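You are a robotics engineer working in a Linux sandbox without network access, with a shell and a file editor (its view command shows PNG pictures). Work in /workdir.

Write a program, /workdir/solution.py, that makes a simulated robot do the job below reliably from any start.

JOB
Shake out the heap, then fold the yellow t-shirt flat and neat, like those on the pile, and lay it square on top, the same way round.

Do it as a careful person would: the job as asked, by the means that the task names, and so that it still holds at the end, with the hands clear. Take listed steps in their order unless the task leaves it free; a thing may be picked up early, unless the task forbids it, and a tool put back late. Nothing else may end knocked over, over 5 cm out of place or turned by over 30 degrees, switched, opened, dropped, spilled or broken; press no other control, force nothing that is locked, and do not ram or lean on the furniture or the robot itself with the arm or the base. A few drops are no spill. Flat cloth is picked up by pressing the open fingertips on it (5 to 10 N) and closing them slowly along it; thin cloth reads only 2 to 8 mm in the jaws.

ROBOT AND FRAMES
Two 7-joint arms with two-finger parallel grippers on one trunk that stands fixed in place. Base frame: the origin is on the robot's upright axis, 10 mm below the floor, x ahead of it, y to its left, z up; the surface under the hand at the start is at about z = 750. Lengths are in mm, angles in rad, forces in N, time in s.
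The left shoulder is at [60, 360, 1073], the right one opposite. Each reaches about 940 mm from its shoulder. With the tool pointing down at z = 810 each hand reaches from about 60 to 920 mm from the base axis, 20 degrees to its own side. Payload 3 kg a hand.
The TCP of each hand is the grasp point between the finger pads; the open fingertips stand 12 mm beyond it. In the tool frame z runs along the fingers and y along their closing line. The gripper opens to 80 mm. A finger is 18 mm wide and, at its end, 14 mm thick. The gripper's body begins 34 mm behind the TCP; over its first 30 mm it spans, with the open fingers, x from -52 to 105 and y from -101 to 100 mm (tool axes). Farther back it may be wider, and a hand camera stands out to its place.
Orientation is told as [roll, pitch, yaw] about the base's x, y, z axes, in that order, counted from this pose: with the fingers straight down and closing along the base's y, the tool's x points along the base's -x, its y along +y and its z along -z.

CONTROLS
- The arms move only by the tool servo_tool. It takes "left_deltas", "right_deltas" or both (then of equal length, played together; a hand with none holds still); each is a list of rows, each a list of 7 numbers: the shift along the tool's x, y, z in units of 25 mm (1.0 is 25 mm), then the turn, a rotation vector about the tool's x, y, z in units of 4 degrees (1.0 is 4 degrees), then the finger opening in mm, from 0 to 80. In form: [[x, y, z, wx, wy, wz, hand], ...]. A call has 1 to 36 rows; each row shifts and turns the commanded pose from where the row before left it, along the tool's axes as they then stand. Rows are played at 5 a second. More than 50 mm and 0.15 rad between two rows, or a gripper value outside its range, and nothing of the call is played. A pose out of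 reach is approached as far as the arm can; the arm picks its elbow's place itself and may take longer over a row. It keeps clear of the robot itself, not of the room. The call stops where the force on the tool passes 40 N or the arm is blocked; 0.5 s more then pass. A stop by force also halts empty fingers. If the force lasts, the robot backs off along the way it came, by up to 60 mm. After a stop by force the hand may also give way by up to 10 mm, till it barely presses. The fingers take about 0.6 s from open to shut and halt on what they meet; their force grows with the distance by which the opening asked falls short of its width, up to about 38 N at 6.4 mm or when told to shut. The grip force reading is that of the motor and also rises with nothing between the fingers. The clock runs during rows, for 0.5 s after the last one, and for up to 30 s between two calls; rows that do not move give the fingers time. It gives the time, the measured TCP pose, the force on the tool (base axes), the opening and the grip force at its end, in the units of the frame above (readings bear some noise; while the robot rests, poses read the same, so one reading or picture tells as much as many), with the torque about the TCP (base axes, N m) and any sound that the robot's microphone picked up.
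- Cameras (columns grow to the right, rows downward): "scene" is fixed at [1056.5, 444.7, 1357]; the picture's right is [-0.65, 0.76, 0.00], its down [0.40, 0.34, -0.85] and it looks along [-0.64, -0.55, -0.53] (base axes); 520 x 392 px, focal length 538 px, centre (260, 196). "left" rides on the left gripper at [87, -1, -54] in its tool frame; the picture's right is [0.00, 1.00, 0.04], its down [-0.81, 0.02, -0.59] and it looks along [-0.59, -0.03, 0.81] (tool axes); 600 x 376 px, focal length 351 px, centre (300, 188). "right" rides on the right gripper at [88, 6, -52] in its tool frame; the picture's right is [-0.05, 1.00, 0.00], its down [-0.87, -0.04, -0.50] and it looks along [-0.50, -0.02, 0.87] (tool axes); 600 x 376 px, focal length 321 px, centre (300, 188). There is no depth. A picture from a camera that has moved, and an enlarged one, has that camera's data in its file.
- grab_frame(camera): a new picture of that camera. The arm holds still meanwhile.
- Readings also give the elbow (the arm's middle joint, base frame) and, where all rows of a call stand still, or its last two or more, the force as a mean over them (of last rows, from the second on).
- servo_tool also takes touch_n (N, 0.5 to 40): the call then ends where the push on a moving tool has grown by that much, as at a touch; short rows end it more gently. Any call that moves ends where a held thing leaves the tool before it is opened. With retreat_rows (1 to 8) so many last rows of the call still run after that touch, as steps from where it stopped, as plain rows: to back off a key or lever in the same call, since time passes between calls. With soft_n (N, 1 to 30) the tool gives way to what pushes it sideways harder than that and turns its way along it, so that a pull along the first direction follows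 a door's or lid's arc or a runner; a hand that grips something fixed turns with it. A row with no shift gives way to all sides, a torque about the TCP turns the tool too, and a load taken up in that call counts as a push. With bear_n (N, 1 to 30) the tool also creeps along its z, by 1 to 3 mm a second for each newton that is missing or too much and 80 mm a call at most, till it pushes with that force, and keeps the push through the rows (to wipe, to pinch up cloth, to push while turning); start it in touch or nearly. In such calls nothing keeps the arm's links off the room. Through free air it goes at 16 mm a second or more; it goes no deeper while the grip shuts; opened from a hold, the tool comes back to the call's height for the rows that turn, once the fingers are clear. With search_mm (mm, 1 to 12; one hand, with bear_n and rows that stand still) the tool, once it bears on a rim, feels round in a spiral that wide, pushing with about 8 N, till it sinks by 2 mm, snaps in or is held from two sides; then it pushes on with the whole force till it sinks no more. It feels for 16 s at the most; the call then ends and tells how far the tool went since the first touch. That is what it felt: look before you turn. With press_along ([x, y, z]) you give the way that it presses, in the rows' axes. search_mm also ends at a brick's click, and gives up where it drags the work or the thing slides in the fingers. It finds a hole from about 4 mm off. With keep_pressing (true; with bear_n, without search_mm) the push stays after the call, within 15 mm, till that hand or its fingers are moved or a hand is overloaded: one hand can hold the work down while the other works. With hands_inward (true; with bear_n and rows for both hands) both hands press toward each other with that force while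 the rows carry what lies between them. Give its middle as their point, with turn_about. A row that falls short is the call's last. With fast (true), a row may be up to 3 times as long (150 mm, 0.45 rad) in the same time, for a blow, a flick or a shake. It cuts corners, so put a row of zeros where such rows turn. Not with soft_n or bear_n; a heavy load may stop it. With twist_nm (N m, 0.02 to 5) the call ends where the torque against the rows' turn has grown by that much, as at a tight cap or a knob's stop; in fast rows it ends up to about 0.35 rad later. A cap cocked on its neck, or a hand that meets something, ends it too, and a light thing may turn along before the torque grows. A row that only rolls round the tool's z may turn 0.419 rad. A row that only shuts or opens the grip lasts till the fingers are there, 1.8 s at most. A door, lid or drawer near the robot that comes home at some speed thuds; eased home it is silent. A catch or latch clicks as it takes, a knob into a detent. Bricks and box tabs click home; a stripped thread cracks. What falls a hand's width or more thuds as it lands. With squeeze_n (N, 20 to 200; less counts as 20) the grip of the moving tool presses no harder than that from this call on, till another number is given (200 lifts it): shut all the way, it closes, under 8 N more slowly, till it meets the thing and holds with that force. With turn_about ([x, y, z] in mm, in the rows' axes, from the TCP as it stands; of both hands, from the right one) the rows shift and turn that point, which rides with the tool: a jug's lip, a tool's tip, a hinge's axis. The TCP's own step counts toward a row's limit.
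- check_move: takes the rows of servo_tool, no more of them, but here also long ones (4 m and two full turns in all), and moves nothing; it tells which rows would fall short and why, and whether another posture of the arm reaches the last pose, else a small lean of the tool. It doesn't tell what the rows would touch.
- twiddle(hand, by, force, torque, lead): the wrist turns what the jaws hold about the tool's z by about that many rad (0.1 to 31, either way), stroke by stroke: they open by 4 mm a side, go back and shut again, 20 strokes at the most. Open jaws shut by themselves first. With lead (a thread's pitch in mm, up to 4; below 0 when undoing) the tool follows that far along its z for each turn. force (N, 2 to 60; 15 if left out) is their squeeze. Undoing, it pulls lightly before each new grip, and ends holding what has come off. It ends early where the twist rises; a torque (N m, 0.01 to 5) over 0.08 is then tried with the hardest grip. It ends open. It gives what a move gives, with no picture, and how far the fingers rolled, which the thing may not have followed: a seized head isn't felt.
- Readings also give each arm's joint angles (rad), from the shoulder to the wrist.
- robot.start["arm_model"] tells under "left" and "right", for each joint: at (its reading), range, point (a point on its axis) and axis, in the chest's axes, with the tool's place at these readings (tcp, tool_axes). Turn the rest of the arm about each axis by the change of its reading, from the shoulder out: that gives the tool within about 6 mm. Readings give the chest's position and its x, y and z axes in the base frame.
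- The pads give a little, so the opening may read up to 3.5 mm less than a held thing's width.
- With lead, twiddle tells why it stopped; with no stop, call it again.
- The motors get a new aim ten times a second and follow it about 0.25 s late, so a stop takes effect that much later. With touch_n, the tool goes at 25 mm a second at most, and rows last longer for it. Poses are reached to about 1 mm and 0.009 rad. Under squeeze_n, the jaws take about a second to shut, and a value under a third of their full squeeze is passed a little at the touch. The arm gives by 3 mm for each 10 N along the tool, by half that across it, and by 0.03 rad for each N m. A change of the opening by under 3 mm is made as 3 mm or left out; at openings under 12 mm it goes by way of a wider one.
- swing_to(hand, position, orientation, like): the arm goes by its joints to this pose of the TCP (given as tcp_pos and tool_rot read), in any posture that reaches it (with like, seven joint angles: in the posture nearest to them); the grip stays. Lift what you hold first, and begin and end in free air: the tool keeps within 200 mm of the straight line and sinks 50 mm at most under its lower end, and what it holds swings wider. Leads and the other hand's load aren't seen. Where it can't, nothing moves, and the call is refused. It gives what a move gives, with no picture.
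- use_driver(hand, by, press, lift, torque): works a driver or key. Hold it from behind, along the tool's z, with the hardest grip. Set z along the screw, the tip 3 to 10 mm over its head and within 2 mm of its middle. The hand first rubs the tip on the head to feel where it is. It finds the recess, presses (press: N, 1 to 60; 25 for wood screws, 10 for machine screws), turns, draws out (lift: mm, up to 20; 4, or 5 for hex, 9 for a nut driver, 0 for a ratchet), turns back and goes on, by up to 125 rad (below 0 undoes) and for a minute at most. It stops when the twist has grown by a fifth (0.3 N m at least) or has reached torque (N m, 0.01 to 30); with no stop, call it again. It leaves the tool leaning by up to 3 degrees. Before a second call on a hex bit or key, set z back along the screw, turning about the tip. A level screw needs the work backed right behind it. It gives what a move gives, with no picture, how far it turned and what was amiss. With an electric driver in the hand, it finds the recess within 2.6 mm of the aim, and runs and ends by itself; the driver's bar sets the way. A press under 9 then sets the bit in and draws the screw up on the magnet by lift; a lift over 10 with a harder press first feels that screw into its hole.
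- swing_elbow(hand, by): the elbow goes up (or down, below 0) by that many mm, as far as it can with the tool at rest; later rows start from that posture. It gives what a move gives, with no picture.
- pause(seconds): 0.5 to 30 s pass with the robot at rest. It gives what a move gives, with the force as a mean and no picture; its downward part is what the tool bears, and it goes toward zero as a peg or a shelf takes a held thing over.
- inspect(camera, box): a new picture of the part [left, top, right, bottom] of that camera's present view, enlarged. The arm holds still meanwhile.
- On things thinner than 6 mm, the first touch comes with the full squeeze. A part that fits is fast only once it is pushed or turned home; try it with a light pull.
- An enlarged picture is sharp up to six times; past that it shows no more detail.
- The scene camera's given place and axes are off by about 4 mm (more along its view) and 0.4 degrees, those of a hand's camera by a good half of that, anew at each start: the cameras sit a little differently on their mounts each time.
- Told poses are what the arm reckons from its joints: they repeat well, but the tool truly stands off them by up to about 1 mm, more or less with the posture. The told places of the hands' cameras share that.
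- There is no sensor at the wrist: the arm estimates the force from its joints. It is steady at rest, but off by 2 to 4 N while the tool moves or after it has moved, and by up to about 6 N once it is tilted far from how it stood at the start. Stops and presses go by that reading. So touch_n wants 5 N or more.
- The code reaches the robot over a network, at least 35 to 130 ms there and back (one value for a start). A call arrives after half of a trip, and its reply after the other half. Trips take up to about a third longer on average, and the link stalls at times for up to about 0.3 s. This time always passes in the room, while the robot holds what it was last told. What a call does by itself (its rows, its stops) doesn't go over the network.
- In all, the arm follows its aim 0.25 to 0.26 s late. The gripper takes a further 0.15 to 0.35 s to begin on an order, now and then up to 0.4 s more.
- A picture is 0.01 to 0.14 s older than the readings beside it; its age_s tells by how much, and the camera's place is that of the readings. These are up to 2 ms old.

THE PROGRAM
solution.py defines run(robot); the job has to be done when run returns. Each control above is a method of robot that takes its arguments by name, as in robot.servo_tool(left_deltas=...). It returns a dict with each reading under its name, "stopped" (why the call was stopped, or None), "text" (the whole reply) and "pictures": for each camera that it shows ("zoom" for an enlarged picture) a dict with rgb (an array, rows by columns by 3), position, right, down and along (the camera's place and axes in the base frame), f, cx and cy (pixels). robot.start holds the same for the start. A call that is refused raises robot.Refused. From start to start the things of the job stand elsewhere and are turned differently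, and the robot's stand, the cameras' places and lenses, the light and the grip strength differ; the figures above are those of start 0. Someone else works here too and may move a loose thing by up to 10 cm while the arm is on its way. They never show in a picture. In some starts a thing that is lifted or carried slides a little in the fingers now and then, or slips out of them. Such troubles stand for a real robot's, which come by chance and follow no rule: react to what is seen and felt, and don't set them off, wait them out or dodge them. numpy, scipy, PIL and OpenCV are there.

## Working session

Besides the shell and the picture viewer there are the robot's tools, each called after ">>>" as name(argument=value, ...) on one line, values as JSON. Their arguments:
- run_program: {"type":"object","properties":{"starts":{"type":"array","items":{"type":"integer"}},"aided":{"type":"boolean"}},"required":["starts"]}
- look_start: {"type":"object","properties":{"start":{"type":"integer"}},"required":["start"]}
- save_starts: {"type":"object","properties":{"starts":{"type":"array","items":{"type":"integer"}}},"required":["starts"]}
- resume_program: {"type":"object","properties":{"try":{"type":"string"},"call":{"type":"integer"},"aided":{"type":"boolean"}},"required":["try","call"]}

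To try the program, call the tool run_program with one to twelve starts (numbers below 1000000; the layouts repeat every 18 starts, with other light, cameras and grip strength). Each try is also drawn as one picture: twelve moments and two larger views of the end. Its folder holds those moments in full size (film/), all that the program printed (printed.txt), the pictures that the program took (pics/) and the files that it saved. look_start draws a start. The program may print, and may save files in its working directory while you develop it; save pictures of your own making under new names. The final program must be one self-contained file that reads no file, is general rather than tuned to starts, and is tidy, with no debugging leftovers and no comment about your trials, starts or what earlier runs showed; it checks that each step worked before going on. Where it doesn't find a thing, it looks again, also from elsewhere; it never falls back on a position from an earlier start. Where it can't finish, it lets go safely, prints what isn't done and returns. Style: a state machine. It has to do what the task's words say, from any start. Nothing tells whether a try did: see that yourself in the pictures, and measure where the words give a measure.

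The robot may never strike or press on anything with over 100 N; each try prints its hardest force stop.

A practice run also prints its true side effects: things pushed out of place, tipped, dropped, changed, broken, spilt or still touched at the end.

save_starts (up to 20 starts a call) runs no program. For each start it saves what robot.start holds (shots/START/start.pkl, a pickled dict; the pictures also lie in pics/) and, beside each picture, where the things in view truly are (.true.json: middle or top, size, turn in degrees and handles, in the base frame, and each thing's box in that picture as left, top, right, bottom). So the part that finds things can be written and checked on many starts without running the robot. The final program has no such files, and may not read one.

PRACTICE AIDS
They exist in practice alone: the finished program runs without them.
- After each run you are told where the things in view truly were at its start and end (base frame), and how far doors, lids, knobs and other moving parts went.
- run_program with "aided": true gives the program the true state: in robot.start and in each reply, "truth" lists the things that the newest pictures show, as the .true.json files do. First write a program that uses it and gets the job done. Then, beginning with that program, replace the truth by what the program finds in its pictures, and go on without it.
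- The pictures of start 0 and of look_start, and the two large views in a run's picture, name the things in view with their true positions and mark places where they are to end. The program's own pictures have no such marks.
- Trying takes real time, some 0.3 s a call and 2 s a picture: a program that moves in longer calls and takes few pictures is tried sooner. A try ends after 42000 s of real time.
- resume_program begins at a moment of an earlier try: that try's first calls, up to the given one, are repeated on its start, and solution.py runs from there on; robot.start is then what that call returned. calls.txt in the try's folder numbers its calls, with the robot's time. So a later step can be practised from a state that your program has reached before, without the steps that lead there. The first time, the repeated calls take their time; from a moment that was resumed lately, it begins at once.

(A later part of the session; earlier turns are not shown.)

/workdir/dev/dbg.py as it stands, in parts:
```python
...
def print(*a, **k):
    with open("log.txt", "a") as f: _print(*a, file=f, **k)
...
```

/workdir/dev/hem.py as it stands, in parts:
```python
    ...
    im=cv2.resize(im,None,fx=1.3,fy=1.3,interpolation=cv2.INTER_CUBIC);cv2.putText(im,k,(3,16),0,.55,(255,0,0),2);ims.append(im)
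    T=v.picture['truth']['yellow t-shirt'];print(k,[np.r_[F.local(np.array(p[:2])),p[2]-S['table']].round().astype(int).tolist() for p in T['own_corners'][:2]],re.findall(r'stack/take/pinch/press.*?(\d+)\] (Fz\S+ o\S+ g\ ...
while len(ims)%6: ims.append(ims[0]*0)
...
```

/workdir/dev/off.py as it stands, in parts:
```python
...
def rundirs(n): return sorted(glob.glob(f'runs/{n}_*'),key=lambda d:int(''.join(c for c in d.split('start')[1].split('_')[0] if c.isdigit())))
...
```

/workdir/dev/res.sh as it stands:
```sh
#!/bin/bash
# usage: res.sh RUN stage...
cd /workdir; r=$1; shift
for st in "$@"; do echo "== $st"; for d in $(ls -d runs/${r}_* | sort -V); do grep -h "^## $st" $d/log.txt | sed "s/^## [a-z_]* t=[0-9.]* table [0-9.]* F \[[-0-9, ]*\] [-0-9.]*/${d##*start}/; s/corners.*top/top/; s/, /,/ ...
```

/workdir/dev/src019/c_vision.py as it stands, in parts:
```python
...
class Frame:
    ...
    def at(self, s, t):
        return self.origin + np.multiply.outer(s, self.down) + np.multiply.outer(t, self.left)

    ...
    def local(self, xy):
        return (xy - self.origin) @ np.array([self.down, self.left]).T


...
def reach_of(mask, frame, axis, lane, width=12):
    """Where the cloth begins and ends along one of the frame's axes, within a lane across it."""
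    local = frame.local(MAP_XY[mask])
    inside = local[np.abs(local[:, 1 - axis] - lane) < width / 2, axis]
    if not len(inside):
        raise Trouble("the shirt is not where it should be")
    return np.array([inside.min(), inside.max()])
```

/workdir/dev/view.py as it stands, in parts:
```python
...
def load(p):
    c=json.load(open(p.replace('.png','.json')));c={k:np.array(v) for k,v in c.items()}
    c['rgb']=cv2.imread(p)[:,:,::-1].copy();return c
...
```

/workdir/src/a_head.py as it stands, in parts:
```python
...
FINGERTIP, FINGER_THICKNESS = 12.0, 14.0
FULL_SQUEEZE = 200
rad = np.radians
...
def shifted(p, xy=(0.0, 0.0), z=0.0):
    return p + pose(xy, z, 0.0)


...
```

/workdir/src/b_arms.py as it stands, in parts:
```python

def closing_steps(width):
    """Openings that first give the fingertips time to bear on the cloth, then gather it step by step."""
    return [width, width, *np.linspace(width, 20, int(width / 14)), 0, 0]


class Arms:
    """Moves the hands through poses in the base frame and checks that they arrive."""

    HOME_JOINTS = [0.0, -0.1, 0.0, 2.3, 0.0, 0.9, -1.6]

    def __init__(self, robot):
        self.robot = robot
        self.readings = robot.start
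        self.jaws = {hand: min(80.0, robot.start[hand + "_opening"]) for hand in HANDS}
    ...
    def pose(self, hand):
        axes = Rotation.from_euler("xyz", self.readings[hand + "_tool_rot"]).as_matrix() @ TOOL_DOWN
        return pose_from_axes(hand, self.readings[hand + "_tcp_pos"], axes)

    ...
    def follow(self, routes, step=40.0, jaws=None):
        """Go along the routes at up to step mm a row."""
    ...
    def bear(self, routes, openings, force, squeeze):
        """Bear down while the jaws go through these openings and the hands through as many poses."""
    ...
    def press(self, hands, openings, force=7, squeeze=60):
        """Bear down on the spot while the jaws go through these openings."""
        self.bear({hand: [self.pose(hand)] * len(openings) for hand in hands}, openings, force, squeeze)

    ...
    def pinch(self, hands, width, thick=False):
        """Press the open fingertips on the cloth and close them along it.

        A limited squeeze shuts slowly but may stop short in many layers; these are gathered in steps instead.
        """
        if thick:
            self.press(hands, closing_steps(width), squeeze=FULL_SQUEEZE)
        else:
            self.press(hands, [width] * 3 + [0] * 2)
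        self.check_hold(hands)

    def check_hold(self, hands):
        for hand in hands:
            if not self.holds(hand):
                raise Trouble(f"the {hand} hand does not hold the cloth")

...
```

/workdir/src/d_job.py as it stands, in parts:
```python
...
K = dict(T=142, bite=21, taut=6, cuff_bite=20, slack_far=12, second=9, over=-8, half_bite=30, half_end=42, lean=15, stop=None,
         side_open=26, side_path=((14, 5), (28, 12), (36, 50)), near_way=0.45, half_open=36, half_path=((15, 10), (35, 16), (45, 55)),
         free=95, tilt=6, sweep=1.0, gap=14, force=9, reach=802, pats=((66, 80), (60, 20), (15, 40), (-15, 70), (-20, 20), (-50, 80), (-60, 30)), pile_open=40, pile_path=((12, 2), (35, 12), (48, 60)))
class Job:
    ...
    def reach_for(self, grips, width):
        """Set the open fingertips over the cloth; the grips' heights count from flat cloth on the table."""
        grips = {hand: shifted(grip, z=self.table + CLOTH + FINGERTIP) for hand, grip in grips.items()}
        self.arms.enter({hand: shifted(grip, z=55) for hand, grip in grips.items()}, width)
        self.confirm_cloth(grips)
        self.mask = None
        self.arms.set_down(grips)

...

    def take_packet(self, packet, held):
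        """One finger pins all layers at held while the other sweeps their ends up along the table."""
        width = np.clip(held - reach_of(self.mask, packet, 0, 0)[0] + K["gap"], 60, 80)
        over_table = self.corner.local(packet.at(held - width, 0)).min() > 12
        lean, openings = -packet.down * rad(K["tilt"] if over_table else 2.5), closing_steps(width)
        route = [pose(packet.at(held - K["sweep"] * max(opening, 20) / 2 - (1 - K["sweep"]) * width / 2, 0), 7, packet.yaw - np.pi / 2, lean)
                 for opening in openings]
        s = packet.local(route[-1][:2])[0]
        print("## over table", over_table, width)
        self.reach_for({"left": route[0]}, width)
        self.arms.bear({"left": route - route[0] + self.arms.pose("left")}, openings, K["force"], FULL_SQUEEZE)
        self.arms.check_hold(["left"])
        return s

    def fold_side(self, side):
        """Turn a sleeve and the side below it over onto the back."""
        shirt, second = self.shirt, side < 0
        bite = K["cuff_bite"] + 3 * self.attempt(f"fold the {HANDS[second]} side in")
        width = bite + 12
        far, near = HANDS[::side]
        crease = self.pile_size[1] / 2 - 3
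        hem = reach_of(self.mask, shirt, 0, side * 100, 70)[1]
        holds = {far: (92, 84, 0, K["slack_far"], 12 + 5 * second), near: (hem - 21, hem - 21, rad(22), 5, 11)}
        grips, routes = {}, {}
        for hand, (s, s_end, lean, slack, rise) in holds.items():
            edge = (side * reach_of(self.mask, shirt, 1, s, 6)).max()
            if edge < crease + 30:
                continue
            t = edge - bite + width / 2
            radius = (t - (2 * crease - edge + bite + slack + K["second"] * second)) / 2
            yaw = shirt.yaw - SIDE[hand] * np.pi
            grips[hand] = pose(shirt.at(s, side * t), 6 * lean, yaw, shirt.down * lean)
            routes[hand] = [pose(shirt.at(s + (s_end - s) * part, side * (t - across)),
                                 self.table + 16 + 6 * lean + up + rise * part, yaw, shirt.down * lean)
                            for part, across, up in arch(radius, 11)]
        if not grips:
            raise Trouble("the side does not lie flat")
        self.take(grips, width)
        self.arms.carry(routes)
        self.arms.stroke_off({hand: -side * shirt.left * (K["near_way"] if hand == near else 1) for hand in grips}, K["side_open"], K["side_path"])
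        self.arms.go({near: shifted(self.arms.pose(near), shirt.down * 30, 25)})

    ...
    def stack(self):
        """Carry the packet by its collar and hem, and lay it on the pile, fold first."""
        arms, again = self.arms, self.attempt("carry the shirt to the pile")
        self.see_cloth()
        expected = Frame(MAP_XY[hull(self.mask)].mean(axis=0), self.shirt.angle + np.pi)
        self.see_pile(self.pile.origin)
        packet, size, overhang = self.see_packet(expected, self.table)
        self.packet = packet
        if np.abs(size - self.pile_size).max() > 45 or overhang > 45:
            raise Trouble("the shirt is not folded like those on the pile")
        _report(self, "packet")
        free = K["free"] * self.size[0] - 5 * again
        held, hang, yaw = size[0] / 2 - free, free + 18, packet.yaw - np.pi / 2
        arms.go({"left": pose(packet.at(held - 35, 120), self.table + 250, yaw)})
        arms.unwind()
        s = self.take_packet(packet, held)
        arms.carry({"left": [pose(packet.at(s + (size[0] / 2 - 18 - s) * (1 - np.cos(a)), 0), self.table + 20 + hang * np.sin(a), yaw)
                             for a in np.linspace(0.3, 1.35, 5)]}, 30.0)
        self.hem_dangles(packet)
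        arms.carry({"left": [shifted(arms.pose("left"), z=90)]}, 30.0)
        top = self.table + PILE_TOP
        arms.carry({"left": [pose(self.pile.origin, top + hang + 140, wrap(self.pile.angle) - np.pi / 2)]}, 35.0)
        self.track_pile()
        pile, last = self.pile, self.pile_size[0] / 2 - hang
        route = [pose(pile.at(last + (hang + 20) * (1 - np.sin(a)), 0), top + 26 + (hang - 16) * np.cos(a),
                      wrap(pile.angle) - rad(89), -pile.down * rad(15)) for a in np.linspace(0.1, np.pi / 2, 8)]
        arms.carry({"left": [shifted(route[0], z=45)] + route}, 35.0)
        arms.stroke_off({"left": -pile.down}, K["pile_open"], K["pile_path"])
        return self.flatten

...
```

>>> run_program(starts=[3,4,8,9,10,17,101,137,6,7,16,2], aided=true)

```text
start 3: the program ran to its end; ended at 210 s after 126 calls; force stops 0; side effects: none; picture: runs/021_start3/film.png
truly, at the start (base frame, mm): yellow t-shirt middle [556.0, 27.0, 734.0], its own corners (two of the hem, then the upper outer ends) [[769.0, -51.0, 734.0], [692.0, 207.0, 736.0], [413.0, 203.0, 735.0], [531.0, -198.0, 735.0]], the middle of its top edge [402.0, -19.0, 733.0], 100% lying open; linen board middle [503.0, 395.0, 736.0], turned 119.0 degrees
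truly, at the end (base frame, mm): yellow t-shirt middle [527.0, 408.0, 783.0], its own corners (two of the hem, then the upper outer ends) [[464.0, 367.0, 781.0], [509.0, 438.0, 773.0], [522.0, 364.0, 788.0], [520.0, 418.0, 780.0]], the middle of its top edge [453.0, 389.0, 775.0], 27% lying open; folded blue t-shirt middle [505.0, 403.0, 763.0]; folded green t-shirt middle [504.0, 394.0, 748.0]; linen board middle [503.0, 395.0, 736.0], turned 119.0 degrees
wall 2388

start 4: the program ran to its end; ended at 183 s after 119 calls; force stops 0; side effects: none; picture: runs/021_start4/film.png
truly, at the start (base frame, mm): yellow t-shirt middle [632.0, 6.0, 739.0], its own corners (two of the hem, then the upper outer ends) [[850.0, -57.0, 739.0], [756.0, 196.0, 741.0], [477.0, 172.0, 740.0], [622.0, -220.0, 740.0]], the middle of its top edge [481.0, -49.0, 738.0], 100% lying open; folded blue t-shirt middle [488.0, 354.0, 773.0]; folded green t-shirt middle [485.0, 346.0, 754.0]; linen board middle [485.0, 347.0, 741.0], turned 108.0 degrees
truly, at the end (base frame, mm): yellow t-shirt middle [493.0, 359.0, 788.0], its own corners (two of the hem, then the upper outer ends) [[445.0, 310.0, 786.0], [427.0, 372.0, 784.0], [477.0, 320.0, 793.0], [436.0, 374.0, 790.0]], the middle of its top edge [435.0, 341.0, 779.0], 27% lying open; folded blue t-shirt middle [488.0, 354.0, 768.0]; folded green t-shirt middle [485.0, 346.0, 753.0]; linen board middle [485.0, 347.0, 741.0], turned 108.0 degrees
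wall 2209

start 8: the program ran to its end; ended at 184 s after 119 calls; force stops 0; side effects: none; picture: runs/021_start8/film.png
truly, at the start (base frame, mm): yellow t-shirt middle [662.0, 51.0, 750.0], its own corners (two of the hem, then the upper outer ends) [[864.0, -52.0, 749.0], [820.0, 213.0, 752.0], [543.0, 241.0, 755.0], [611.0, -170.0, 751.0]], the middle of its top edge [504.0, 24.0, 749.0], 100% lying open; folded blue t-shirt middle [582.0, 400.0, 784.0]; folded green t-shirt middle [583.0, 391.0, 765.0]; linen board middle [582.0, 392.0, 751.0], turned 134.0 degrees
truly, at the end (base frame, mm): yellow t-shirt middle [590.0, 402.0, 796.0], its own corners (two of the hem, then the upper outer ends) [[552.0, 331.0, 790.0], [516.0, 382.0, 791.0], [608.0, 358.0, 807.0], [597.0, 364.0, 789.0]], the middle of its top edge [537.0, 361.0, 788.0], 26% lying open; folded blue t-shirt middle [583.0, 400.0, 777.0]; folded green t-shirt middle [583.0, 391.0, 762.0]; linen board middle [582.0, 392.0, 751.0], turned 134.0 degrees
wall 2363

start 9: the program ran to its end; ended at 185 s after 119 calls; force stops 0; side effects: none; picture: runs/021_start9/film.png
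truly, at the start (base frame, mm): yellow t-shirt middle [660.0, 36.0, 737.0], its own corners (two of the hem, then the upper outer ends) [[841.0, -101.0, 737.0], [844.0, 168.0, 739.0], [575.0, 246.0, 738.0], [570.0, -172.0, 738.0]], the middle of its top edge [499.0, 38.0, 737.0], 100% lying open; folded blue t-shirt middle [565.0, 433.0, 772.0]; folded green t-shirt middle [564.0, 424.0, 752.0]; linen board middle [563.0, 425.0, 739.0], turned 126.0 degrees
truly, at the end (base frame, mm): yellow t-shirt middle [569.0, 433.0, 784.0], its own corners (two of the hem, then the upper outer ends) [[520.0, 372.0, 780.0], [487.0, 416.0, 781.0], [583.0, 418.0, 787.0], [556.0, 418.0, 776.0]], the middle of its top edge [506.0, 399.0, 774.0], 27% lying open; folded blue t-shirt middle [565.0, 433.0, 765.0]; folded green t-shirt middle [564.0, 425.0, 750.0]; linen board middle [563.0, 425.0, 739.0], turned 126.0 degrees
wall 2346

start 10: the program ran to its end; ended at 210 s after 126 calls; force stops 0; side effects: none; picture: runs/021_start10/film.png
truly, at the start (base frame, mm): yellow t-shirt middle [596.0, 22.0, 738.0], its own corners (two of the hem, then the upper outer ends) [[774.0, -118.0, 737.0], [782.0, 151.0, 740.0], [515.0, 234.0, 738.0], [502.0, -184.0, 739.0]], the middle of its top edge [435.0, 27.0, 737.0], 100% lying open; folded blue t-shirt middle [632.0, 469.0, 772.0]; folded green t-shirt middle [625.0, 465.0, 753.0]; linen board middle [625.0, 466.0, 739.0], turned 64.0 degrees
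truly, at the end (base frame, mm): yellow t-shirt middle [637.0, 463.0, 783.0], its own corners (two of the hem, then the upper outer ends) [[575.0, 485.0, 782.0], [606.0, 520.0, 780.0], [598.0, 449.0, 789.0], [616.0, 523.0, 784.0]], the middle of its top edge [569.0, 497.0, 777.0], 26% lying open; folded blue t-shirt middle [633.0, 468.0, 765.0]; folded green t-shirt middle [625.0, 465.0, 750.0]; linen board middle [625.0, 466.0, 739.0], turned 64.0 degrees
wall 2471

start 17: the program ran to its end; ended at 176 s after 119 calls; force stops 0; side effects: none; picture: runs/021_start17/film.png
truly, at the start (base frame, mm): yellow t-shirt middle [485.0, 33.0, 741.0], its own corners (two of the hem, then the upper outer ends) [[665.0, -104.0, 741.0], [669.0, 165.0, 743.0], [400.0, 244.0, 742.0], [394.0, -174.0, 742.0]], the middle of its top edge [324.0, 36.0, 740.0], 100% lying open; folded blue t-shirt middle [500.0, 427.0, 775.0]; folded green t-shirt middle [501.0, 418.0, 756.0]; linen board middle [500.0, 419.0, 743.0], turned 136.0 degrees
truly, at the end (base frame, mm): yellow t-shirt middle [501.0, 432.0, 790.0], its own corners (two of the hem, then the upper outer ends) [[476.0, 366.0, 795.0], [440.0, 424.0, 789.0], [482.0, 382.0, 793.0], [496.0, 426.0, 789.0]], the middle of its top edge [450.0, 380.0, 782.0], 31% lying open; folded blue t-shirt middle [499.0, 427.0, 771.0]; folded green t-shirt middle [501.0, 419.0, 755.0]; linen board middle [500.0, 419.0, 743.0], turned 136.0 degrees
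wall 2064

start 101: the program ran to its end; ended at 195 s after 126 calls; force stops 0; side effects: none; picture: runs/021_start101/film.png
truly, at the start (base frame, mm): yellow t-shirt middle [512.0, -13.0, 745.0], its own corners (two of the hem, then the upper outer ends) [[683.0, -161.0, 745.0], [704.0, 107.0, 748.0], [441.0, 202.0, 746.0], [408.0, -214.0, 746.0]], the middle of its top edge [352.0, 0.0, 745.0], 100% lying open; folded blue t-shirt middle [501.0, 416.0, 780.0]; folded green t-shirt middle [494.0, 411.0, 761.0]; linen board middle [495.0, 412.0, 747.0], turned 80.0 degrees
truly, at the end (base frame, mm): yellow t-shirt middle [506.0, 413.0, 794.0], its own corners (two of the hem, then the upper outer ends) [[432.0, 405.0, 793.0], [452.0, 455.0, 792.0], [483.0, 390.0, 799.0], [531.0, 419.0, 792.0]], the middle of its top edge [435.0, 423.0, 786.0], 26% lying open; folded blue t-shirt middle [501.0, 416.0, 775.0]; folded green t-shirt middle [494.0, 411.0, 759.0]; linen board middle [495.0, 412.0, 747.0], turned 80.0 degrees
wall 2204

start 137: the program ran to its end; ended at 190 s after 120 calls; force stops 0; side effects: none; picture: runs/021_start137/film.png
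truly, at the start (base frame, mm): yellow t-shirt middle [512.0, -13.0, 745.0], its own corners (two of the hem, then the upper outer ends) [[683.0, -162.0, 745.0], [704.0, 107.0, 748.0], [441.0, 202.0, 746.0], [408.0, -215.0, 746.0]], the middle of its top edge [352.0, 0.0, 745.0], 100% lying open; folded blue t-shirt middle [501.0, 416.0, 780.0]; folded green t-shirt middle [494.0, 411.0, 761.0]; linen board middle [495.0, 412.0, 747.0], turned 80.0 degrees
truly, at the end (base frame, mm): yellow t-shirt middle [512.0, 410.0, 794.0], its own corners (two of the hem, then the upper outer ends) [[434.0, 401.0, 793.0], [444.0, 456.0, 798.0], [480.0, 372.0, 798.0], [522.0, 386.0, 790.0]], the middle of its top edge [438.0, 431.0, 789.0], 26% lying open; folded blue t-shirt middle [501.0, 416.0, 776.0]; folded green t-shirt middle [494.0, 411.0, 759.0]; linen board middle [495.0, 412.0, 747.0], turned 80.0 degrees
wall 2339

start 6: the program ran to its end; ended at 194 s after 119 calls; force stops 0; side effects: none; picture: runs/021_start6/film.png
truly, at the start (base frame, mm): yellow t-shirt middle [688.0, 3.0, 752.0], its own corners (two of the hem, then the upper outer ends) [[861.0, -142.0, 752.0], [877.0, 126.0, 755.0], [612.0, 217.0, 753.0], [588.0, -201.0, 753.0]], the middle of its top edge [527.0, 12.0, 752.0], 100% lying open; folded blue t-shirt middle [646.0, 403.0, 787.0]; folded green t-shirt middle [638.0, 400.0, 767.0]; linen board middle [639.0, 401.0, 754.0], turned 58.0 degrees
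truly, at the end (base frame, mm): yellow t-shirt middle [672.0, 387.0, 801.0], its own corners (two of the hem, then the upper outer ends) [[592.0, 418.0, 792.0], [671.0, 412.0, 794.0], [619.0, 404.0, 803.0], [654.0, 377.0, 801.0]], the middle of its top edge [594.0, 432.0, 797.0], 28% lying open; folded blue t-shirt middle [647.0, 403.0, 782.0]; folded green t-shirt middle [638.0, 400.0, 766.0]; linen board middle [639.0, 401.0, 754.0], turned 58.0 degrees
wall 2286

start 7: the program ran to its end; ended at 189 s after 119 calls; force stops 0; side effects: none; picture: runs/021_start7/film.png
truly, at the start (base frame, mm): yellow t-shirt middle [651.0, 13.0, 746.0], its own corners (two of the hem, then the upper outer ends) [[833.0, -122.0, 745.0], [833.0, 147.0, 748.0], [563.0, 222.0, 746.0], [563.0, -196.0, 746.0]], the middle of its top edge [490.0, 13.0, 745.0], 100% lying open; folded blue t-shirt middle [673.0, 436.0, 780.0]; folded green t-shirt middle [665.0, 436.0, 761.0]; linen board middle [666.0, 436.0, 747.0], turned 44.0 degrees
truly, at the end (base frame, mm): yellow t-shirt middle [682.0, 417.0, 791.0], its own corners (two of the hem, then the upper outer ends) [[671.0, 407.0, 782.0], [745.0, 490.0, 781.0], [628.0, 451.0, 788.0], [665.0, 443.0, 784.0]], the middle of its top edge [617.0, 488.0, 788.0], 33% lying open; folded blue t-shirt middle [674.0, 436.0, 773.0]; linen board middle [666.0, 436.0, 747.0], turned 44.0 degrees
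wall 2166

start 16: the program ran to its end; ended at 192 s after 119 calls; force stops 0; side effects: none; picture: runs/021_start16/film.png
truly, at the start (base frame, mm): yellow t-shirt middle [564.0, 2.0, 740.0], its own corners (two of the hem, then the upper outer ends) [[765.0, -102.0, 740.0], [722.0, 164.0, 742.0], [444.0, 194.0, 741.0], [511.0, -219.0, 741.0]], the middle of its top edge [405.0, -24.0, 739.0], 100% lying open; folded blue t-shirt middle [530.0, 425.0, 774.0]; folded green t-shirt middle [522.0, 420.0, 755.0]; linen board middle [523.0, 421.0, 742.0], turned 72.0 degrees
truly, at the end (base frame, mm): yellow t-shirt middle [535.0, 418.0, 787.0], its own corners (two of the hem, then the upper outer ends) [[447.0, 411.0, 790.0], [479.0, 475.0, 788.0], [489.0, 409.0, 787.0], [540.0, 378.0, 784.0]], the middle of its top edge [459.0, 445.0, 784.0], 28% lying open; linen board middle [523.0, 421.0, 742.0], turned 72.0 degrees
wall 2302

start 2: the program ran to its end; ended at 206 s after 129 calls; force stops 0; side effects: none; picture: runs/021_start2/film.png
truly, at the start (base frame, mm): yellow t-shirt middle [678.0, 6.0, 750.0], its own corners (two of the hem, then the upper outer ends) [[892.0, -68.0, 750.0], [811.0, 189.0, 752.0], [531.0, 179.0, 751.0], [657.0, -219.0, 751.0]], the middle of its top edge [524.0, -42.0, 749.0], 100% lying open; folded blue t-shirt middle [619.0, 399.0, 784.0]; folded green t-shirt middle [619.0, 390.0, 765.0]; linen board middle [619.0, 391.0, 752.0], turned 132.0 degrees
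truly, at the end (base frame, mm): yellow t-shirt middle [628.0, 406.0, 797.0], its own corners (two of the hem, then the upper outer ends) [[589.0, 342.0, 797.0], [541.0, 424.0, 791.0], [623.0, 352.0, 802.0], [600.0, 412.0, 792.0]], the middle of its top edge [558.0, 347.0, 793.0], 32% lying open; folded blue t-shirt middle [619.0, 399.0, 778.0]; folded green t-shirt middle [619.0, 390.0, 763.0]; linen board middle [619.0, 391.0, 752.0], turned 132.0 degrees
TROUBLE fold_right the left hand fell short by 13 mm
wall 2378
```

```bash
cd /workdir && dev/res.sh 021 packet check && for d in $(ls -d runs/021_* | sort -V); do echo "${d##*start}: $(grep -hE '^## hem|^## over|^Done|^Not done' $d/log.txt | cut -c1-80 | tr '\n' ' ') $(grep -h take_packet/bear $d/log.txt | sed 's/.*\] Fz/Fz/; s/ q.*//')"; done; sed -i 's#stack/take/pinch/press#stack/take_packet/bear#' dev/hem.py; python3 dev/hem.py $(for s in 2 3 4 6 7 8 9 10 16 17 101 137; do echo 021_$s; done) | cut -c1-120;  W=2000 python3 dev/tops.py 021 240 stack:left:1 check:left:-1
```

```text
== packet
2 rect 0,0 0.0 size 176,167 over 5 | neck -74,5,17 own -54,-20,13 -46,36,9 -17,-29,12 -2,20,5 top 51
3 rect 0,0 0.0 size 158,154 over 7 | neck -75,20,12 own -63,-12,9 -60,29,11 -3,-29,13 9,8,5 top 54
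4 rect 0,0 0.0 size 168,152 over 5 | neck -80,-5,1 own -49,-30,8 -47,28,13 -12,-25,12 -35,30,12 top 39
6 rect 0,0 0.0 size 160,159 over 7 | neck -69,-4,16 own -69,-21,17 -61,31,14 -28,-20,11 15,-14,12 top 62
7 rect 0,0 0.0 size 169,160 over 5 | neck -79,-7,11 own -58,-29,14 -49,29,9 -37,-20,21 -13,2,5 top 37
8 rect 0,0 0.0 size 151,145 over 3 | neck -68,9,19 own -69,-27,14 -66,28,10 -8,-32,20 -11,-25,10 top 47
9 rect 0,0 0.0 size 159,156 over 3 | neck -75,11,6 own -74,-22,14 -73,35,15 3,-19,25 -12,-1,5 top 39
10 rect 0,0 0.0 size 156,141 over 3 | neck -76,-3,23 own -60,-15,13 -55,22,11 -15,-30,12 -44,32,10 top 49
16 rect 0,0 0.0 size 163,158 over 6 | neck -77,-1,16 own -68,-33,16 -62,28,11 -33,-23,18 25,-35,13 top 43
17 rect 0,0 0.0 size 169,169 over 3 | neck -77,14,3 own -52,-23,11 -46,38,11 -42,-14,11 4,0,4 top 42
101 rect 0,0 0.0 size 166,155 over 7 | neck -77,-2,4 own -65,-29,12 -54,36,13 -9,-19,19 38,5,5 top 36
137 rect 0,0 0.0 size 155,152 over 3 | neck -67,12,19 own -72,-30,11 -69,31,12 -11,-38,17 25,-18,7 top 48
== check
2 rect 1,0 -5.0 size 179,166 over 7 | neck -77,3,45 own -58,-22,49 -38,71,43 -26,-37,54 -2,23,44 top 68
3 rect 11,-5 -1.3 size 166,145 over 5 | neck -50,15,43 own -52,-10,49 22,29,41 -3,-41,56 22,7,48 top 71
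4 rect 6,0 -2.6 size 180,150 over 10 | neck -52,2,42 own -52,-31,49 -50,34,47 -19,-31,56 -41,33,53 top 71
6 rect 17,4 -3.6 size 162,155 over 6 | neck -59,-1,48 own -53,-14,43 17,23,45 -23,-11,54 21,-16,52 top 88
7 rect 8,-2 -1.8 size 179,167 over 2 | neck -75,-2,45 own 21,-19,39 13,91,38 -41,-20,45 -9,1,41 top 74
8 rect 2,-1 0.3 size 156,139 over 8 | neck -59,5,41 own -69,-27,43 -59,35,44 -10,-47,60 -14,-35,42 top 71
9 rect -4,0 -1.0 size 161,156 over 4 | neck -70,10,39 own -74,-20,45 -75,35,46 4,-20,52 -18,-4,41 top 68
10 rect 3,-4 -4.0 size 168,133 over 3 | neck -68,-3,41 own -58,-11,46 -45,34,44 -22,-34,53 -37,41,48 top 67
16 rect 1,-2 -4.1 size 172,160 over 4 | neck -73,-1,47 own -73,-37,53 -63,34,51 -33,-26,50 25,-39,47 top 73
17 rect -1,1 1.3 size 173,169 over 5 | neck -67,6,43 own -59,-22,56 -41,44,50 -43,-16,54 -2,4,50 top 67
101 rect -2,-1 0.1 size 161,150 over 2 | neck -67,-2,43 own -67,-20,50 -56,32,49 -14,-26,56 28,10,49 top 69
137 rect 4,-3 0.4 size 163,148 over 3 | neck -65,7,46 own -64,-24,50 -64,32,55 -14,-44,55 25,-24,47 top 71
2: ## over table False 80.0 ## hem 1264.5 Done: the shirt measures 179 x 166 mm and lies within 11 mm of the pile's edges.  Fz9 o6.1 g22
3: ## over table True 74.20977924026103 ## hem 261.0 Done: the shirt measures 166 x 145 mm and lies within 14 mm of the pile's edges.  Fz9 o8.8 g10
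4: ## over table True 80.0 ## hem 747.0 Done: the shirt measures 180 x 150 mm and lies within 14 mm of the pile's edges.  Fz11 o8.4 g39
6: ## over table False 72.40340975422316 ## hem 1253.25 Not done: the shirt is on the pile, but not square: its edges are up to 26 mm of  Fz11 o6.1 g20
7: ## over table False 80.0 ## hem 1251.0 Done: the shirt measures 179 x 167 mm and lies within 16 mm of the pile's edges.  Fz9 o8.2 g15
8: ## over table True 67.5019817021919 ## hem 0.0 Done: the shirt measures 156 x 139 mm and lies within 9 mm of the pile's edges.  Fz8 o8.1 g22
9: ## over table True 79.32347689806895 ## hem 0.0 Done: the shirt measures 161 x 156 mm and lies within 10 mm of the pile's edges.  Fz9 o10.1 g35
10: ## over table True 77.86349600782621 ## hem 733.5 Done: the shirt measures 168 x 133 mm and lies within 21 mm of the pile's edges.  Fz10 o8.0 g25
16: ## over table True 78.25556131657548 ## hem 0.0 Done: the shirt measures 172 x 160 mm and lies within 9 mm of the pile's edges.  Fz10 o8.7 g19
17: ## over table True 80.0 ## hem 0.0 Done: the shirt measures 173 x 169 mm and lies within 9 mm of the pile's edges.  Fz8 o7.0 g11
101: ## over table True 76.00216052507449 ## hem 0.0 Done: the shirt measures 161 x 150 mm and lies within 7 mm of the pile's edges.  Fz9 o7.4 g27
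137: ## over table True 74.5749745938526 ## hem 0.0 Done: the shirt measures 163 x 148 mm and lies within 8 mm of the pile's edges.  Fz9 o8.3 g11
021_2 [[39, -13, 128], [18, 23, 116]] [('767', 'Fz9 o6.1 g22')] 748
021_3 [[39, -11, 128], [6, -4, 90]] [('750', 'Fz9 o8.8 g10')] 732
021_4 [[37, -24, 126], [37, 27, 130]] [('756', 'Fz11 o8.4 g39')] 737
021_6 [[12, -2, 130], [-31, 37, 60]] [('768', 'Fz11 o6.1 g20')] 749
021_7 [[17, -16, 126], [23, 19, 115]] [('762', 'Fz9 o8.2 g15')] 743
021_8 [[14, -17, 131], [16, 23, 126]] [('765', 'Fz8 o8.1 g22')] 747
021_9 [[31, -18, 123], [9, 20, 118]] [('754', 'Fz9 o10.1 g35')] 735
021_10 [[41, -12, 136], [31, 26, 126]] [('755', 'Fz10 o8.0 g25')] 736
021_16 [[17, -20, 139], [16, 14, 129]] [('754', 'Fz10 o8.7 g19')] 737
021_17 [[46, -24, 142], [23, 29, 120]] [('757', 'Fz8 o7.0 g11')] 739
021_101 [[24, -17, 135], [27, 28, 127]] [('761', 'Fz9 o7.4 g27')] 743
021_137 [[15, -16, 134], [9, 12, 115]] [('762', 'Fz9 o8.3 g11')] 743
```

View /workdir/pics/sheet.png

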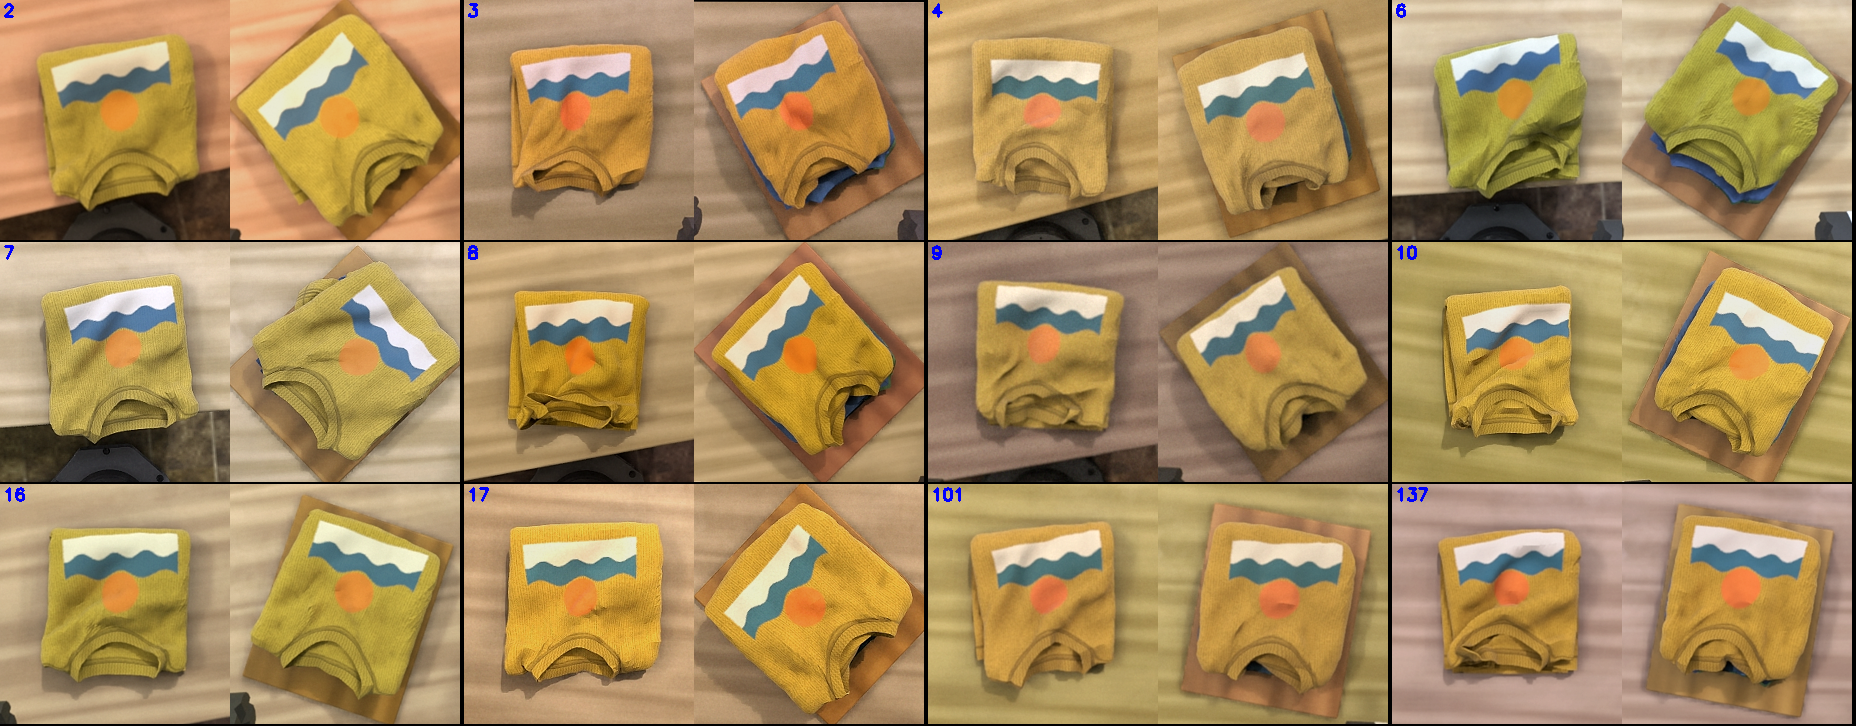

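View /workdir/pics/a.png

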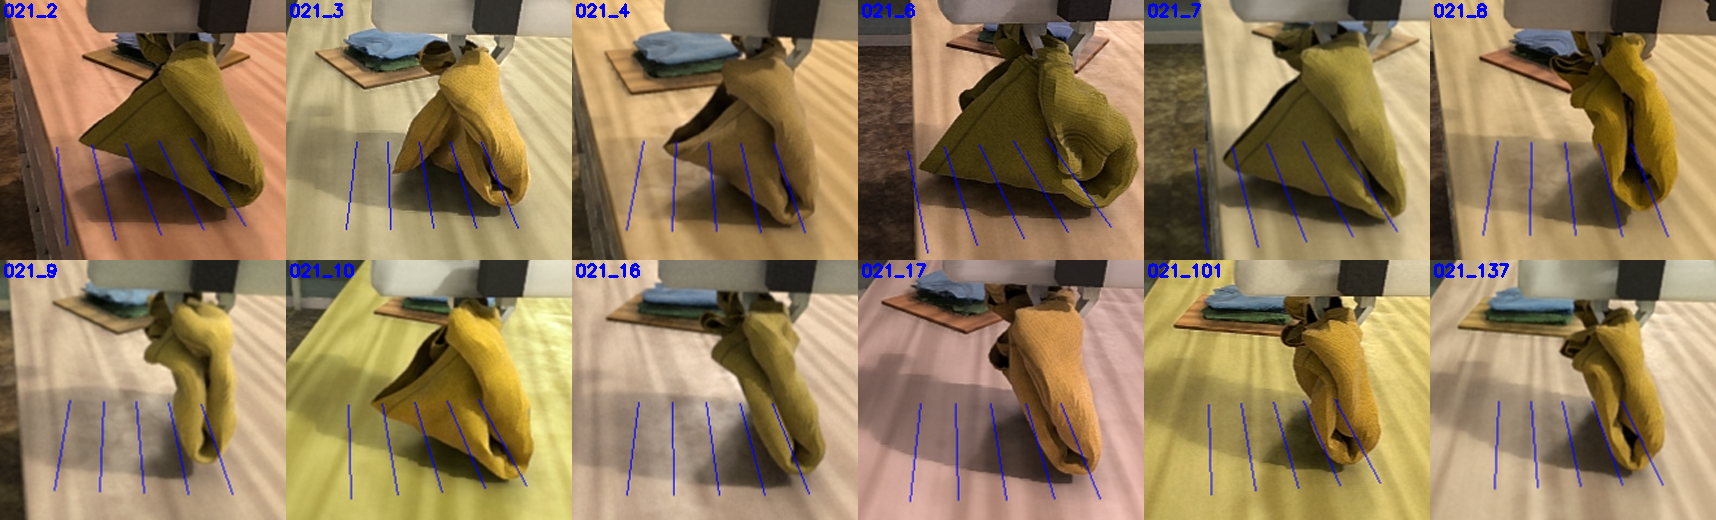

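```bash
cd /workdir && cat > dev/t14.py <<'E'
from t5 import *
R=[]
for r in sys.argv[1:]:
  for d in rundirs(r):
    L=open(d+'/log.txt').read()
    a=re.findall(r'## fold_left .*edges (\[\[.*?\]\])',L);b=re.findall(r'## fold_right .*edges (\[\[.*?\]\])',L)
    p=re.search(r'## packet .*?size \[(\d+), (\d+)\].*?neck \[(\S+), (\S+),',L);c=re.search(r'## check .*?size \[(\d+), (\d+)\]',L);ps=re.search(r'pile \[.*?\] \S+ \[(\d+), (\d+)\]',L)
    if not(a and b and p): continue
    a=np.array(eval(a[-1]));b=np.array(eval(b[-1]))
    R.append((int(d.split('start')[1]),r,a[:,1],b[:,1],b[:,0],int(p[2]),int(c[2]) if c else 0,int(p[4]),ps.groups()))
for x in sorted(R,key=lambda x:x[:2]): print(*x)
l=np.array([np.mean(x[2][1:]) for x in R]);rr=np.array([-np.mean(x[4][1:]) for x in R]);w=np.array([x[5] for x in R])
print(l.mean(),l.std(),rr.mean(),rr.std(),w.mean(),w.std(),np.polyfit(l,rr,1),np.polyfit(l,w,1),np.corrcoef([l,rr,w]).round(2))
for k in range(5):
    l=np.array([x[2][k] for x in R]);print(k,np.corrcoef(l,w)[0,1].round(2),np.polyfit(l,w,1).round(2),l.mean().round())
E
python3 dev/t14.py 019 020 021; python3 -c "
import json,glob
for f in glob.glob('shots/[0-3]/pics/*scene*.true.json'):
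    T=json.load(open(f));T=T if isinstance(T,list) else T.get('things',T)
    print([(t['name'],t.get('size')) for t in T if 'folded' in t['name']])"
```

```text
0 019 [74 73 73 74 72] [59 61 62 60 57] [-85 -91 -91 -90 -87] 161 160 -3 ('169', '158')
0 020 [73 71 71 71 68] [58 58 59 60 57] [-92 -91 -94 -94 -91] 155 158 9 ('169', '158')
1 019 [65 69 72 76 75] [54 57 60 62 60] [-87 -89 -91 -94 -94] 157 156 -9 ('171', '158')
2 020 [61 64 66 68 68] [45 49 53 56 57] [-91 -94 -94 -95 -93] 149 148 7 ('172', '161')
2 021 [74 74 74 73 71] [59 60 61 60 59] [-92 -93 -95 -95 -94] 167 166 5 ('172', '161')
3 019 [65 69 69 69 68] [58 61 61 59 56] [-89 -91 -92 -94 -91] 157 149 17 ('169', '157')
3 020 [71 72 75 74 69] [64 66 67 65 57] [-85 -84 -86 -88 -87] 149 148 9 ('169', '157')
3 021 [60 62 64 66 65] [53 55 55 55 51] [-94 -92 -92 -90 -87] 154 145 20 ('169', '157')
4 019 [75 79 78 76 74] [66 70 69 66 64] [-85 -84 -90 -94 -93] 157 155 -11 ('170', '158')
4 020 [75 78 77 73 71] [60 66 65 64 61] [-81 -84 -89 -94 -94] 152 0 -14 ('170', '158')
4 021 [76 79 78 78 75] [68 72 69 67 63] [-84 -84 -88 -92 -90] 152 150 -5 ('170', '158')
6 019 [75 75 75 74 72] [65 66 64 62 58] [-85 -86 -87 -90 -93] 154 152 2 ('169', '157')
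6 020 [75 75 76 77 74] [63 65 64 64 61] [-88 -88 -89 -91 -91] 164 158 -6 ('169', '157')
6 021 [79 78 77 76 72] [67 67 64 61 57] [-87 -88 -88 -89 -88] 159 155 -4 ('169', '157')
7 019 [82 79 77 76 73] [71 69 66 63 57] [-87 -87 -89 -91 -92] 161 159 -5 ('169', '157')
7 020 [78 79 78 77 75] [66 67 64 61 56] [-87 -87 -87 -89 -89] 158 0 -3 ('168', '157')
7 021 [84 83 80 79 73] [71 71 68 66 59] [-89 -88 -90 -92 -89] 160 167 -7 ('169', '157')
8 019 [62 65 66 67 65] [53 56 56 56 53] [-90 -91 -93 -93 -93] 144 143 11 ('166', '155')
8 020 [59 63 64 67 68] [50 54 54 56 52] [-92 -91 -94 -94 -93] 143 0 14 ('166', '155')
8 021 [62 65 67 68 66] [52 56 57 57 53] [-88 -89 -92 -94 -93] 145 139 9 ('166', '154')
9 019 [74 76 75 77 78] [65 66 64 65 63] [-77 -79 -81 -84 -84] 149 147 -8 ('170', '158')
9 020 [81 81 80 80 79] [69 70 69 68 65] [-87 -88 -91 -93 -93] 159 157 -6 ('169', '158')
9 021 [70 76 77 77 77] [57 64 66 65 65] [-90 -87 -89 -86 -84] 156 156 11 ('170', '158')
10 019 [74 73 71 70 66] [63 64 64 60 57] [-83 -82 -83 -83 -85] 140 138 -2 ('168', '156')
10 020 [76 77 78 76 69] [65 66 67 62 52] [-81 -81 -84 -86 -88] 149 0 -13 ('168', '156')
10 021 [72 70 70 71 66] [59 57 59 57 52] [-87 -84 -85 -87 -84] 141 133 -3 ('167', '156')
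11 019 [79 78 78 77 73] [67 66 66 63 58] [-88 -87 -88 -90 -89] 162 160 -2 ('168', '156')
14 019 [74 75 76 76 73] [62 64 63 60 55] [-93 -92 -94 -97 -94] 159 162 0 ('174', '162')
16 021 [78 77 77 74 71] [60 63 63 60 59] [-90 -92 -92 -92 -93] 158 160 -1 ('172', '159')
17 020 [72 71 69 68 62] [58 60 58 56 53] [-96 -96 -96 -95 -95] 174 164 7 ('169', '158')
17 021 [78 76 74 72 68] [66 65 64 61 56] [-88 -95 -94 -94 -94] 169 169 14 ('169', '158')
101 019 [70 71 71 70 64] [58 62 62 61 54] [-90 -88 -91 -92 -92] 150 0 -2 ('170', '158')
101 020 [69 69 67 65 58] [60 60 59 56 46] [-91 -90 -91 -91 -86] 145 148 6 ('170', '158')
101 021 [70 72 71 72 66] [60 63 62 61 55] [-87 -87 -89 -92 -95] 155 150 -2 ('170', '158')
137 020 [65 67 66 64 60] [53 58 56 54 46] [-82 -82 -83 -84 -82] 140 141 2 ('169', '156')
137 021 [66 70 71 74 69] [57 62 62 62 56] [-83 -85 -88 -91 -90] 152 148 12 ('168', '156')
72.18055555555556 4.440427872554403 89.77083333333333 3.3178677682779614 154.33333333333334 7.993052538854532 [-0.12 98.74] [ 0.85 93.13] [[ 1.   -0.17  0.47]
 [-0.17  1.    0.52]
 [ 0.47  0.52  1.  ]]
0 0.5 [  0.63 108.73] 72.0
1 0.47 [  0.72 101.83] 73.0
2 0.47 [ 0.8  95.78] 73.0
3 0.45 [ 0.85 92.09] 73.0
4 0.38 [  0.63 110.41] 70.0
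[]
[('folded blue t-shirt', None), ('folded green t-shirt', None)]
[('folded blue t-shirt', None), ('folded green t-shirt', None)]
[('folded blue t-shirt', None), ('folded green t-shirt', None)]
```

```bash
cd /workdir && mkdir -p dev/src021 && cp src/*.py dev/src021/ && python3 - <<'E'
p='src/d_job.py';s=open(p).read()
a=s.index('    def take_packet(');b=s.index('    def fold_side')
s=s[:a]+'''    def take_packet(self, packet, held):
        """One finger pins all layers at held while the other, set lower, sweeps their ends up along the table."""
        width, tilt = np.clip(held - reach_of(self.mask, packet, 0, 0)[0] + 14, 60, 80), rad(K["tilt"])
        self.reach_for({"left": pose(packet.at(held - width / 2, 0), (width / 2 + FINGER_THICKNESS) * tilt + 0.5,
                                     packet.yaw - np.pi / 2, -packet.down * tilt)}, width)
        room = self.corner.local(packet.at(held, 0))[0] - FINGER_THICKNESS - 4
        print("## over table", round(room), round(width))
        self.arms.sweep("left", packet.down, np.clip(room, 28, width))

'''+s[b:]
s=s.replace('''        s = self.take_packet(packet, held)
''','''        self.take_packet(packet, held)
''').replace("packet.at(s + (size[0] / 2 - 18 - s) * (1 - np.cos(a)), 0)","packet.at(held - 10 + (free - 8) * (1 - np.cos(a)), 0)")
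s=s.replace("crease = self.pile_size[1] / 2 - 3","crease = self.pile_size[1] / 2 - 2 * second")
open(p,'w').write(s)
p='src/b_arms.py';s=open(p).read()
a=s.index('def closing_steps');b=s.index('class Arms:')
s=s[:a]+s[b:]
s=s.replace("self.press(hands, closing_steps(width), squeeze=FULL_SQUEEZE)","self.press(hands, [width, width, *np.linspace(width, 20, int(width / 14)), 0, 0], squeeze=FULL_SQUEEZE)")
s=s.replace('''    def check_hold(''','''    def sweep(self, hand, way, start):
        """Shut the jaws so that one finger stays put and the other goes that way, bearing down from the opening start.

        A hand goes no deeper while its jaws shut, so they rest after each step.
        """
        def route(*openings):
            return {hand: [shifted(self.pose(hand), way * (self.jaws[hand] - opening) / 2) for opening in openings]}

        self.follow(route(start), 8.0, start)
        steps = np.repeat(np.linspace(start, 20, int(start / 14)), 4)
        self.bear(route(*steps, 20, 20), [*steps, 0, 0], 9, FULL_SQUEEZE)
        self.check_hold([hand])

    def check_hold(''')
open(p,'w').write(s)
E
sed -i 's/tilt=6,/tilt=11,/' src/d_job.py; dev/build.sh; python3 dev/mock2.py 0 2>&1 | tail -7 | cut -c1-200;  grep -E "stack/take_packet|stack/carry" /tmp/mk/log.txt | cut -c1-150;  grep -B3 "TROUBLE fold_right" runs/021_start2/log.txt | cut -c1-420
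```

```text
1080 solution.py
## confirm [(1247, 0.0), (2579, 0.02)]
## over table 141 80
## hem 1264.5
## pile UNSEEN
## stack t=109.5 table 750.0 F [626, 383] 283.3 
## check t=145.5 table 750.0 F [626, 383] 283.3 rect [0, 0] 0.3 size [170, 156] over 0 
wall 3
[76] stack/take_packet/reach_for/enter  t=83.1 r0 | l [464, 0, 830] Fz0 o80.0 g0 q0.1,0.0,0.1,2.3,0.0,0.9,0.2 NOTE 
[77] stack/take_packet/reach_for/confirm_cloth/view grab_frame t=None r0 
[78] stack/take_packet/reach_for/set_down  t=84.2 r0 | l [464, 0, 775] Fz0 o80.0 g0 q0.1,0.0,0.1,2.3,0.0,0.9,0.2 NOTE 
[79] stack/take_packet/sweep  t=84.9 r0 | l [464, 0, 775] Fz0 o80.0 g0 q0.1,0.0,0.1,2.3,0.0,0.9,0.2 NOTE 
[80] stack/take_packet/sweep/bear  t=89.8 r0 | l [494, 0, 775] Fz0 o3.0 g38 q0.1,0.0,0.1,2.3,0.0,0.9,0.2 NOTE 
[81] stack/carry  t=91.5 r0 | l [563, 0, 881] Fz0 o3.0 g38 q0.1,0.0,0.1,2.3,0.0,0.9,0.2 NOTE 
[85] stack/carry  t=94.8 r0 | l [563, 0, 971] Fz0 o3.0 g38 q0.1,0.0,0.1,2.3,0.0,0.9,0.2 NOTE 
[86] stack/carry  t=97.7 r0 | l [626, 383, 1048] Fz0 o3.0 g38 q0.1,0.0,0.1,2.3,0.0,0.9,0.2 NOTE 
[93] stack/carry  t=108.0 r0 | l [619, 412, 820] Fz0 o3.0 g38 q0.1,0.0,0.1,2.3,0.0,0.9,0.2 NOTE 
[50] fold_right/fold_side/take/pinch/press/bear  t=72.8 r36 | l [495, -108, 765] Fz8 o1.9 g44 q0.6,0.7,0.2,1.9,-1.0,0.5,-1.3 | r [723, -160, 762] Fz6 o1.9 g45 q0.5,0.9,-0.3,1.6,0.3,0.7,-3.1 
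[51] fold_right/fold_side/carry  t=75.7 r105 | l [487, -31, 773] Fz0 o1.9 g45 q0.6,0.6,0.1,2.1,-1.2,0.4,-1.3 | r [709, 56, 776] Fz1 o1.9 g45 q0.7,1.1,-0.2,1.0,0.3,1.0,-2.8 
[52] fold_right/fold_side/stroke_off  t=78.2 r51 | l [485, -16, 810] Fz1 o25.9 g0 q0.5,0.5,0.2,2.2,-1.1,0.4,-1.4 | r [705, 91, 825] Fz-1 o25.9 g0 q0.7,1.1,-0.2,0.9,0.2,1.1,-2.7 NOTE left hand out of reach, approached as far as the arm can: row 4 (row 4: the arm would meet the other arm; short by 13.0 mm and 0.0 rad)
!! TROUBLE fold_right the left hand fell short by 13 mm
```

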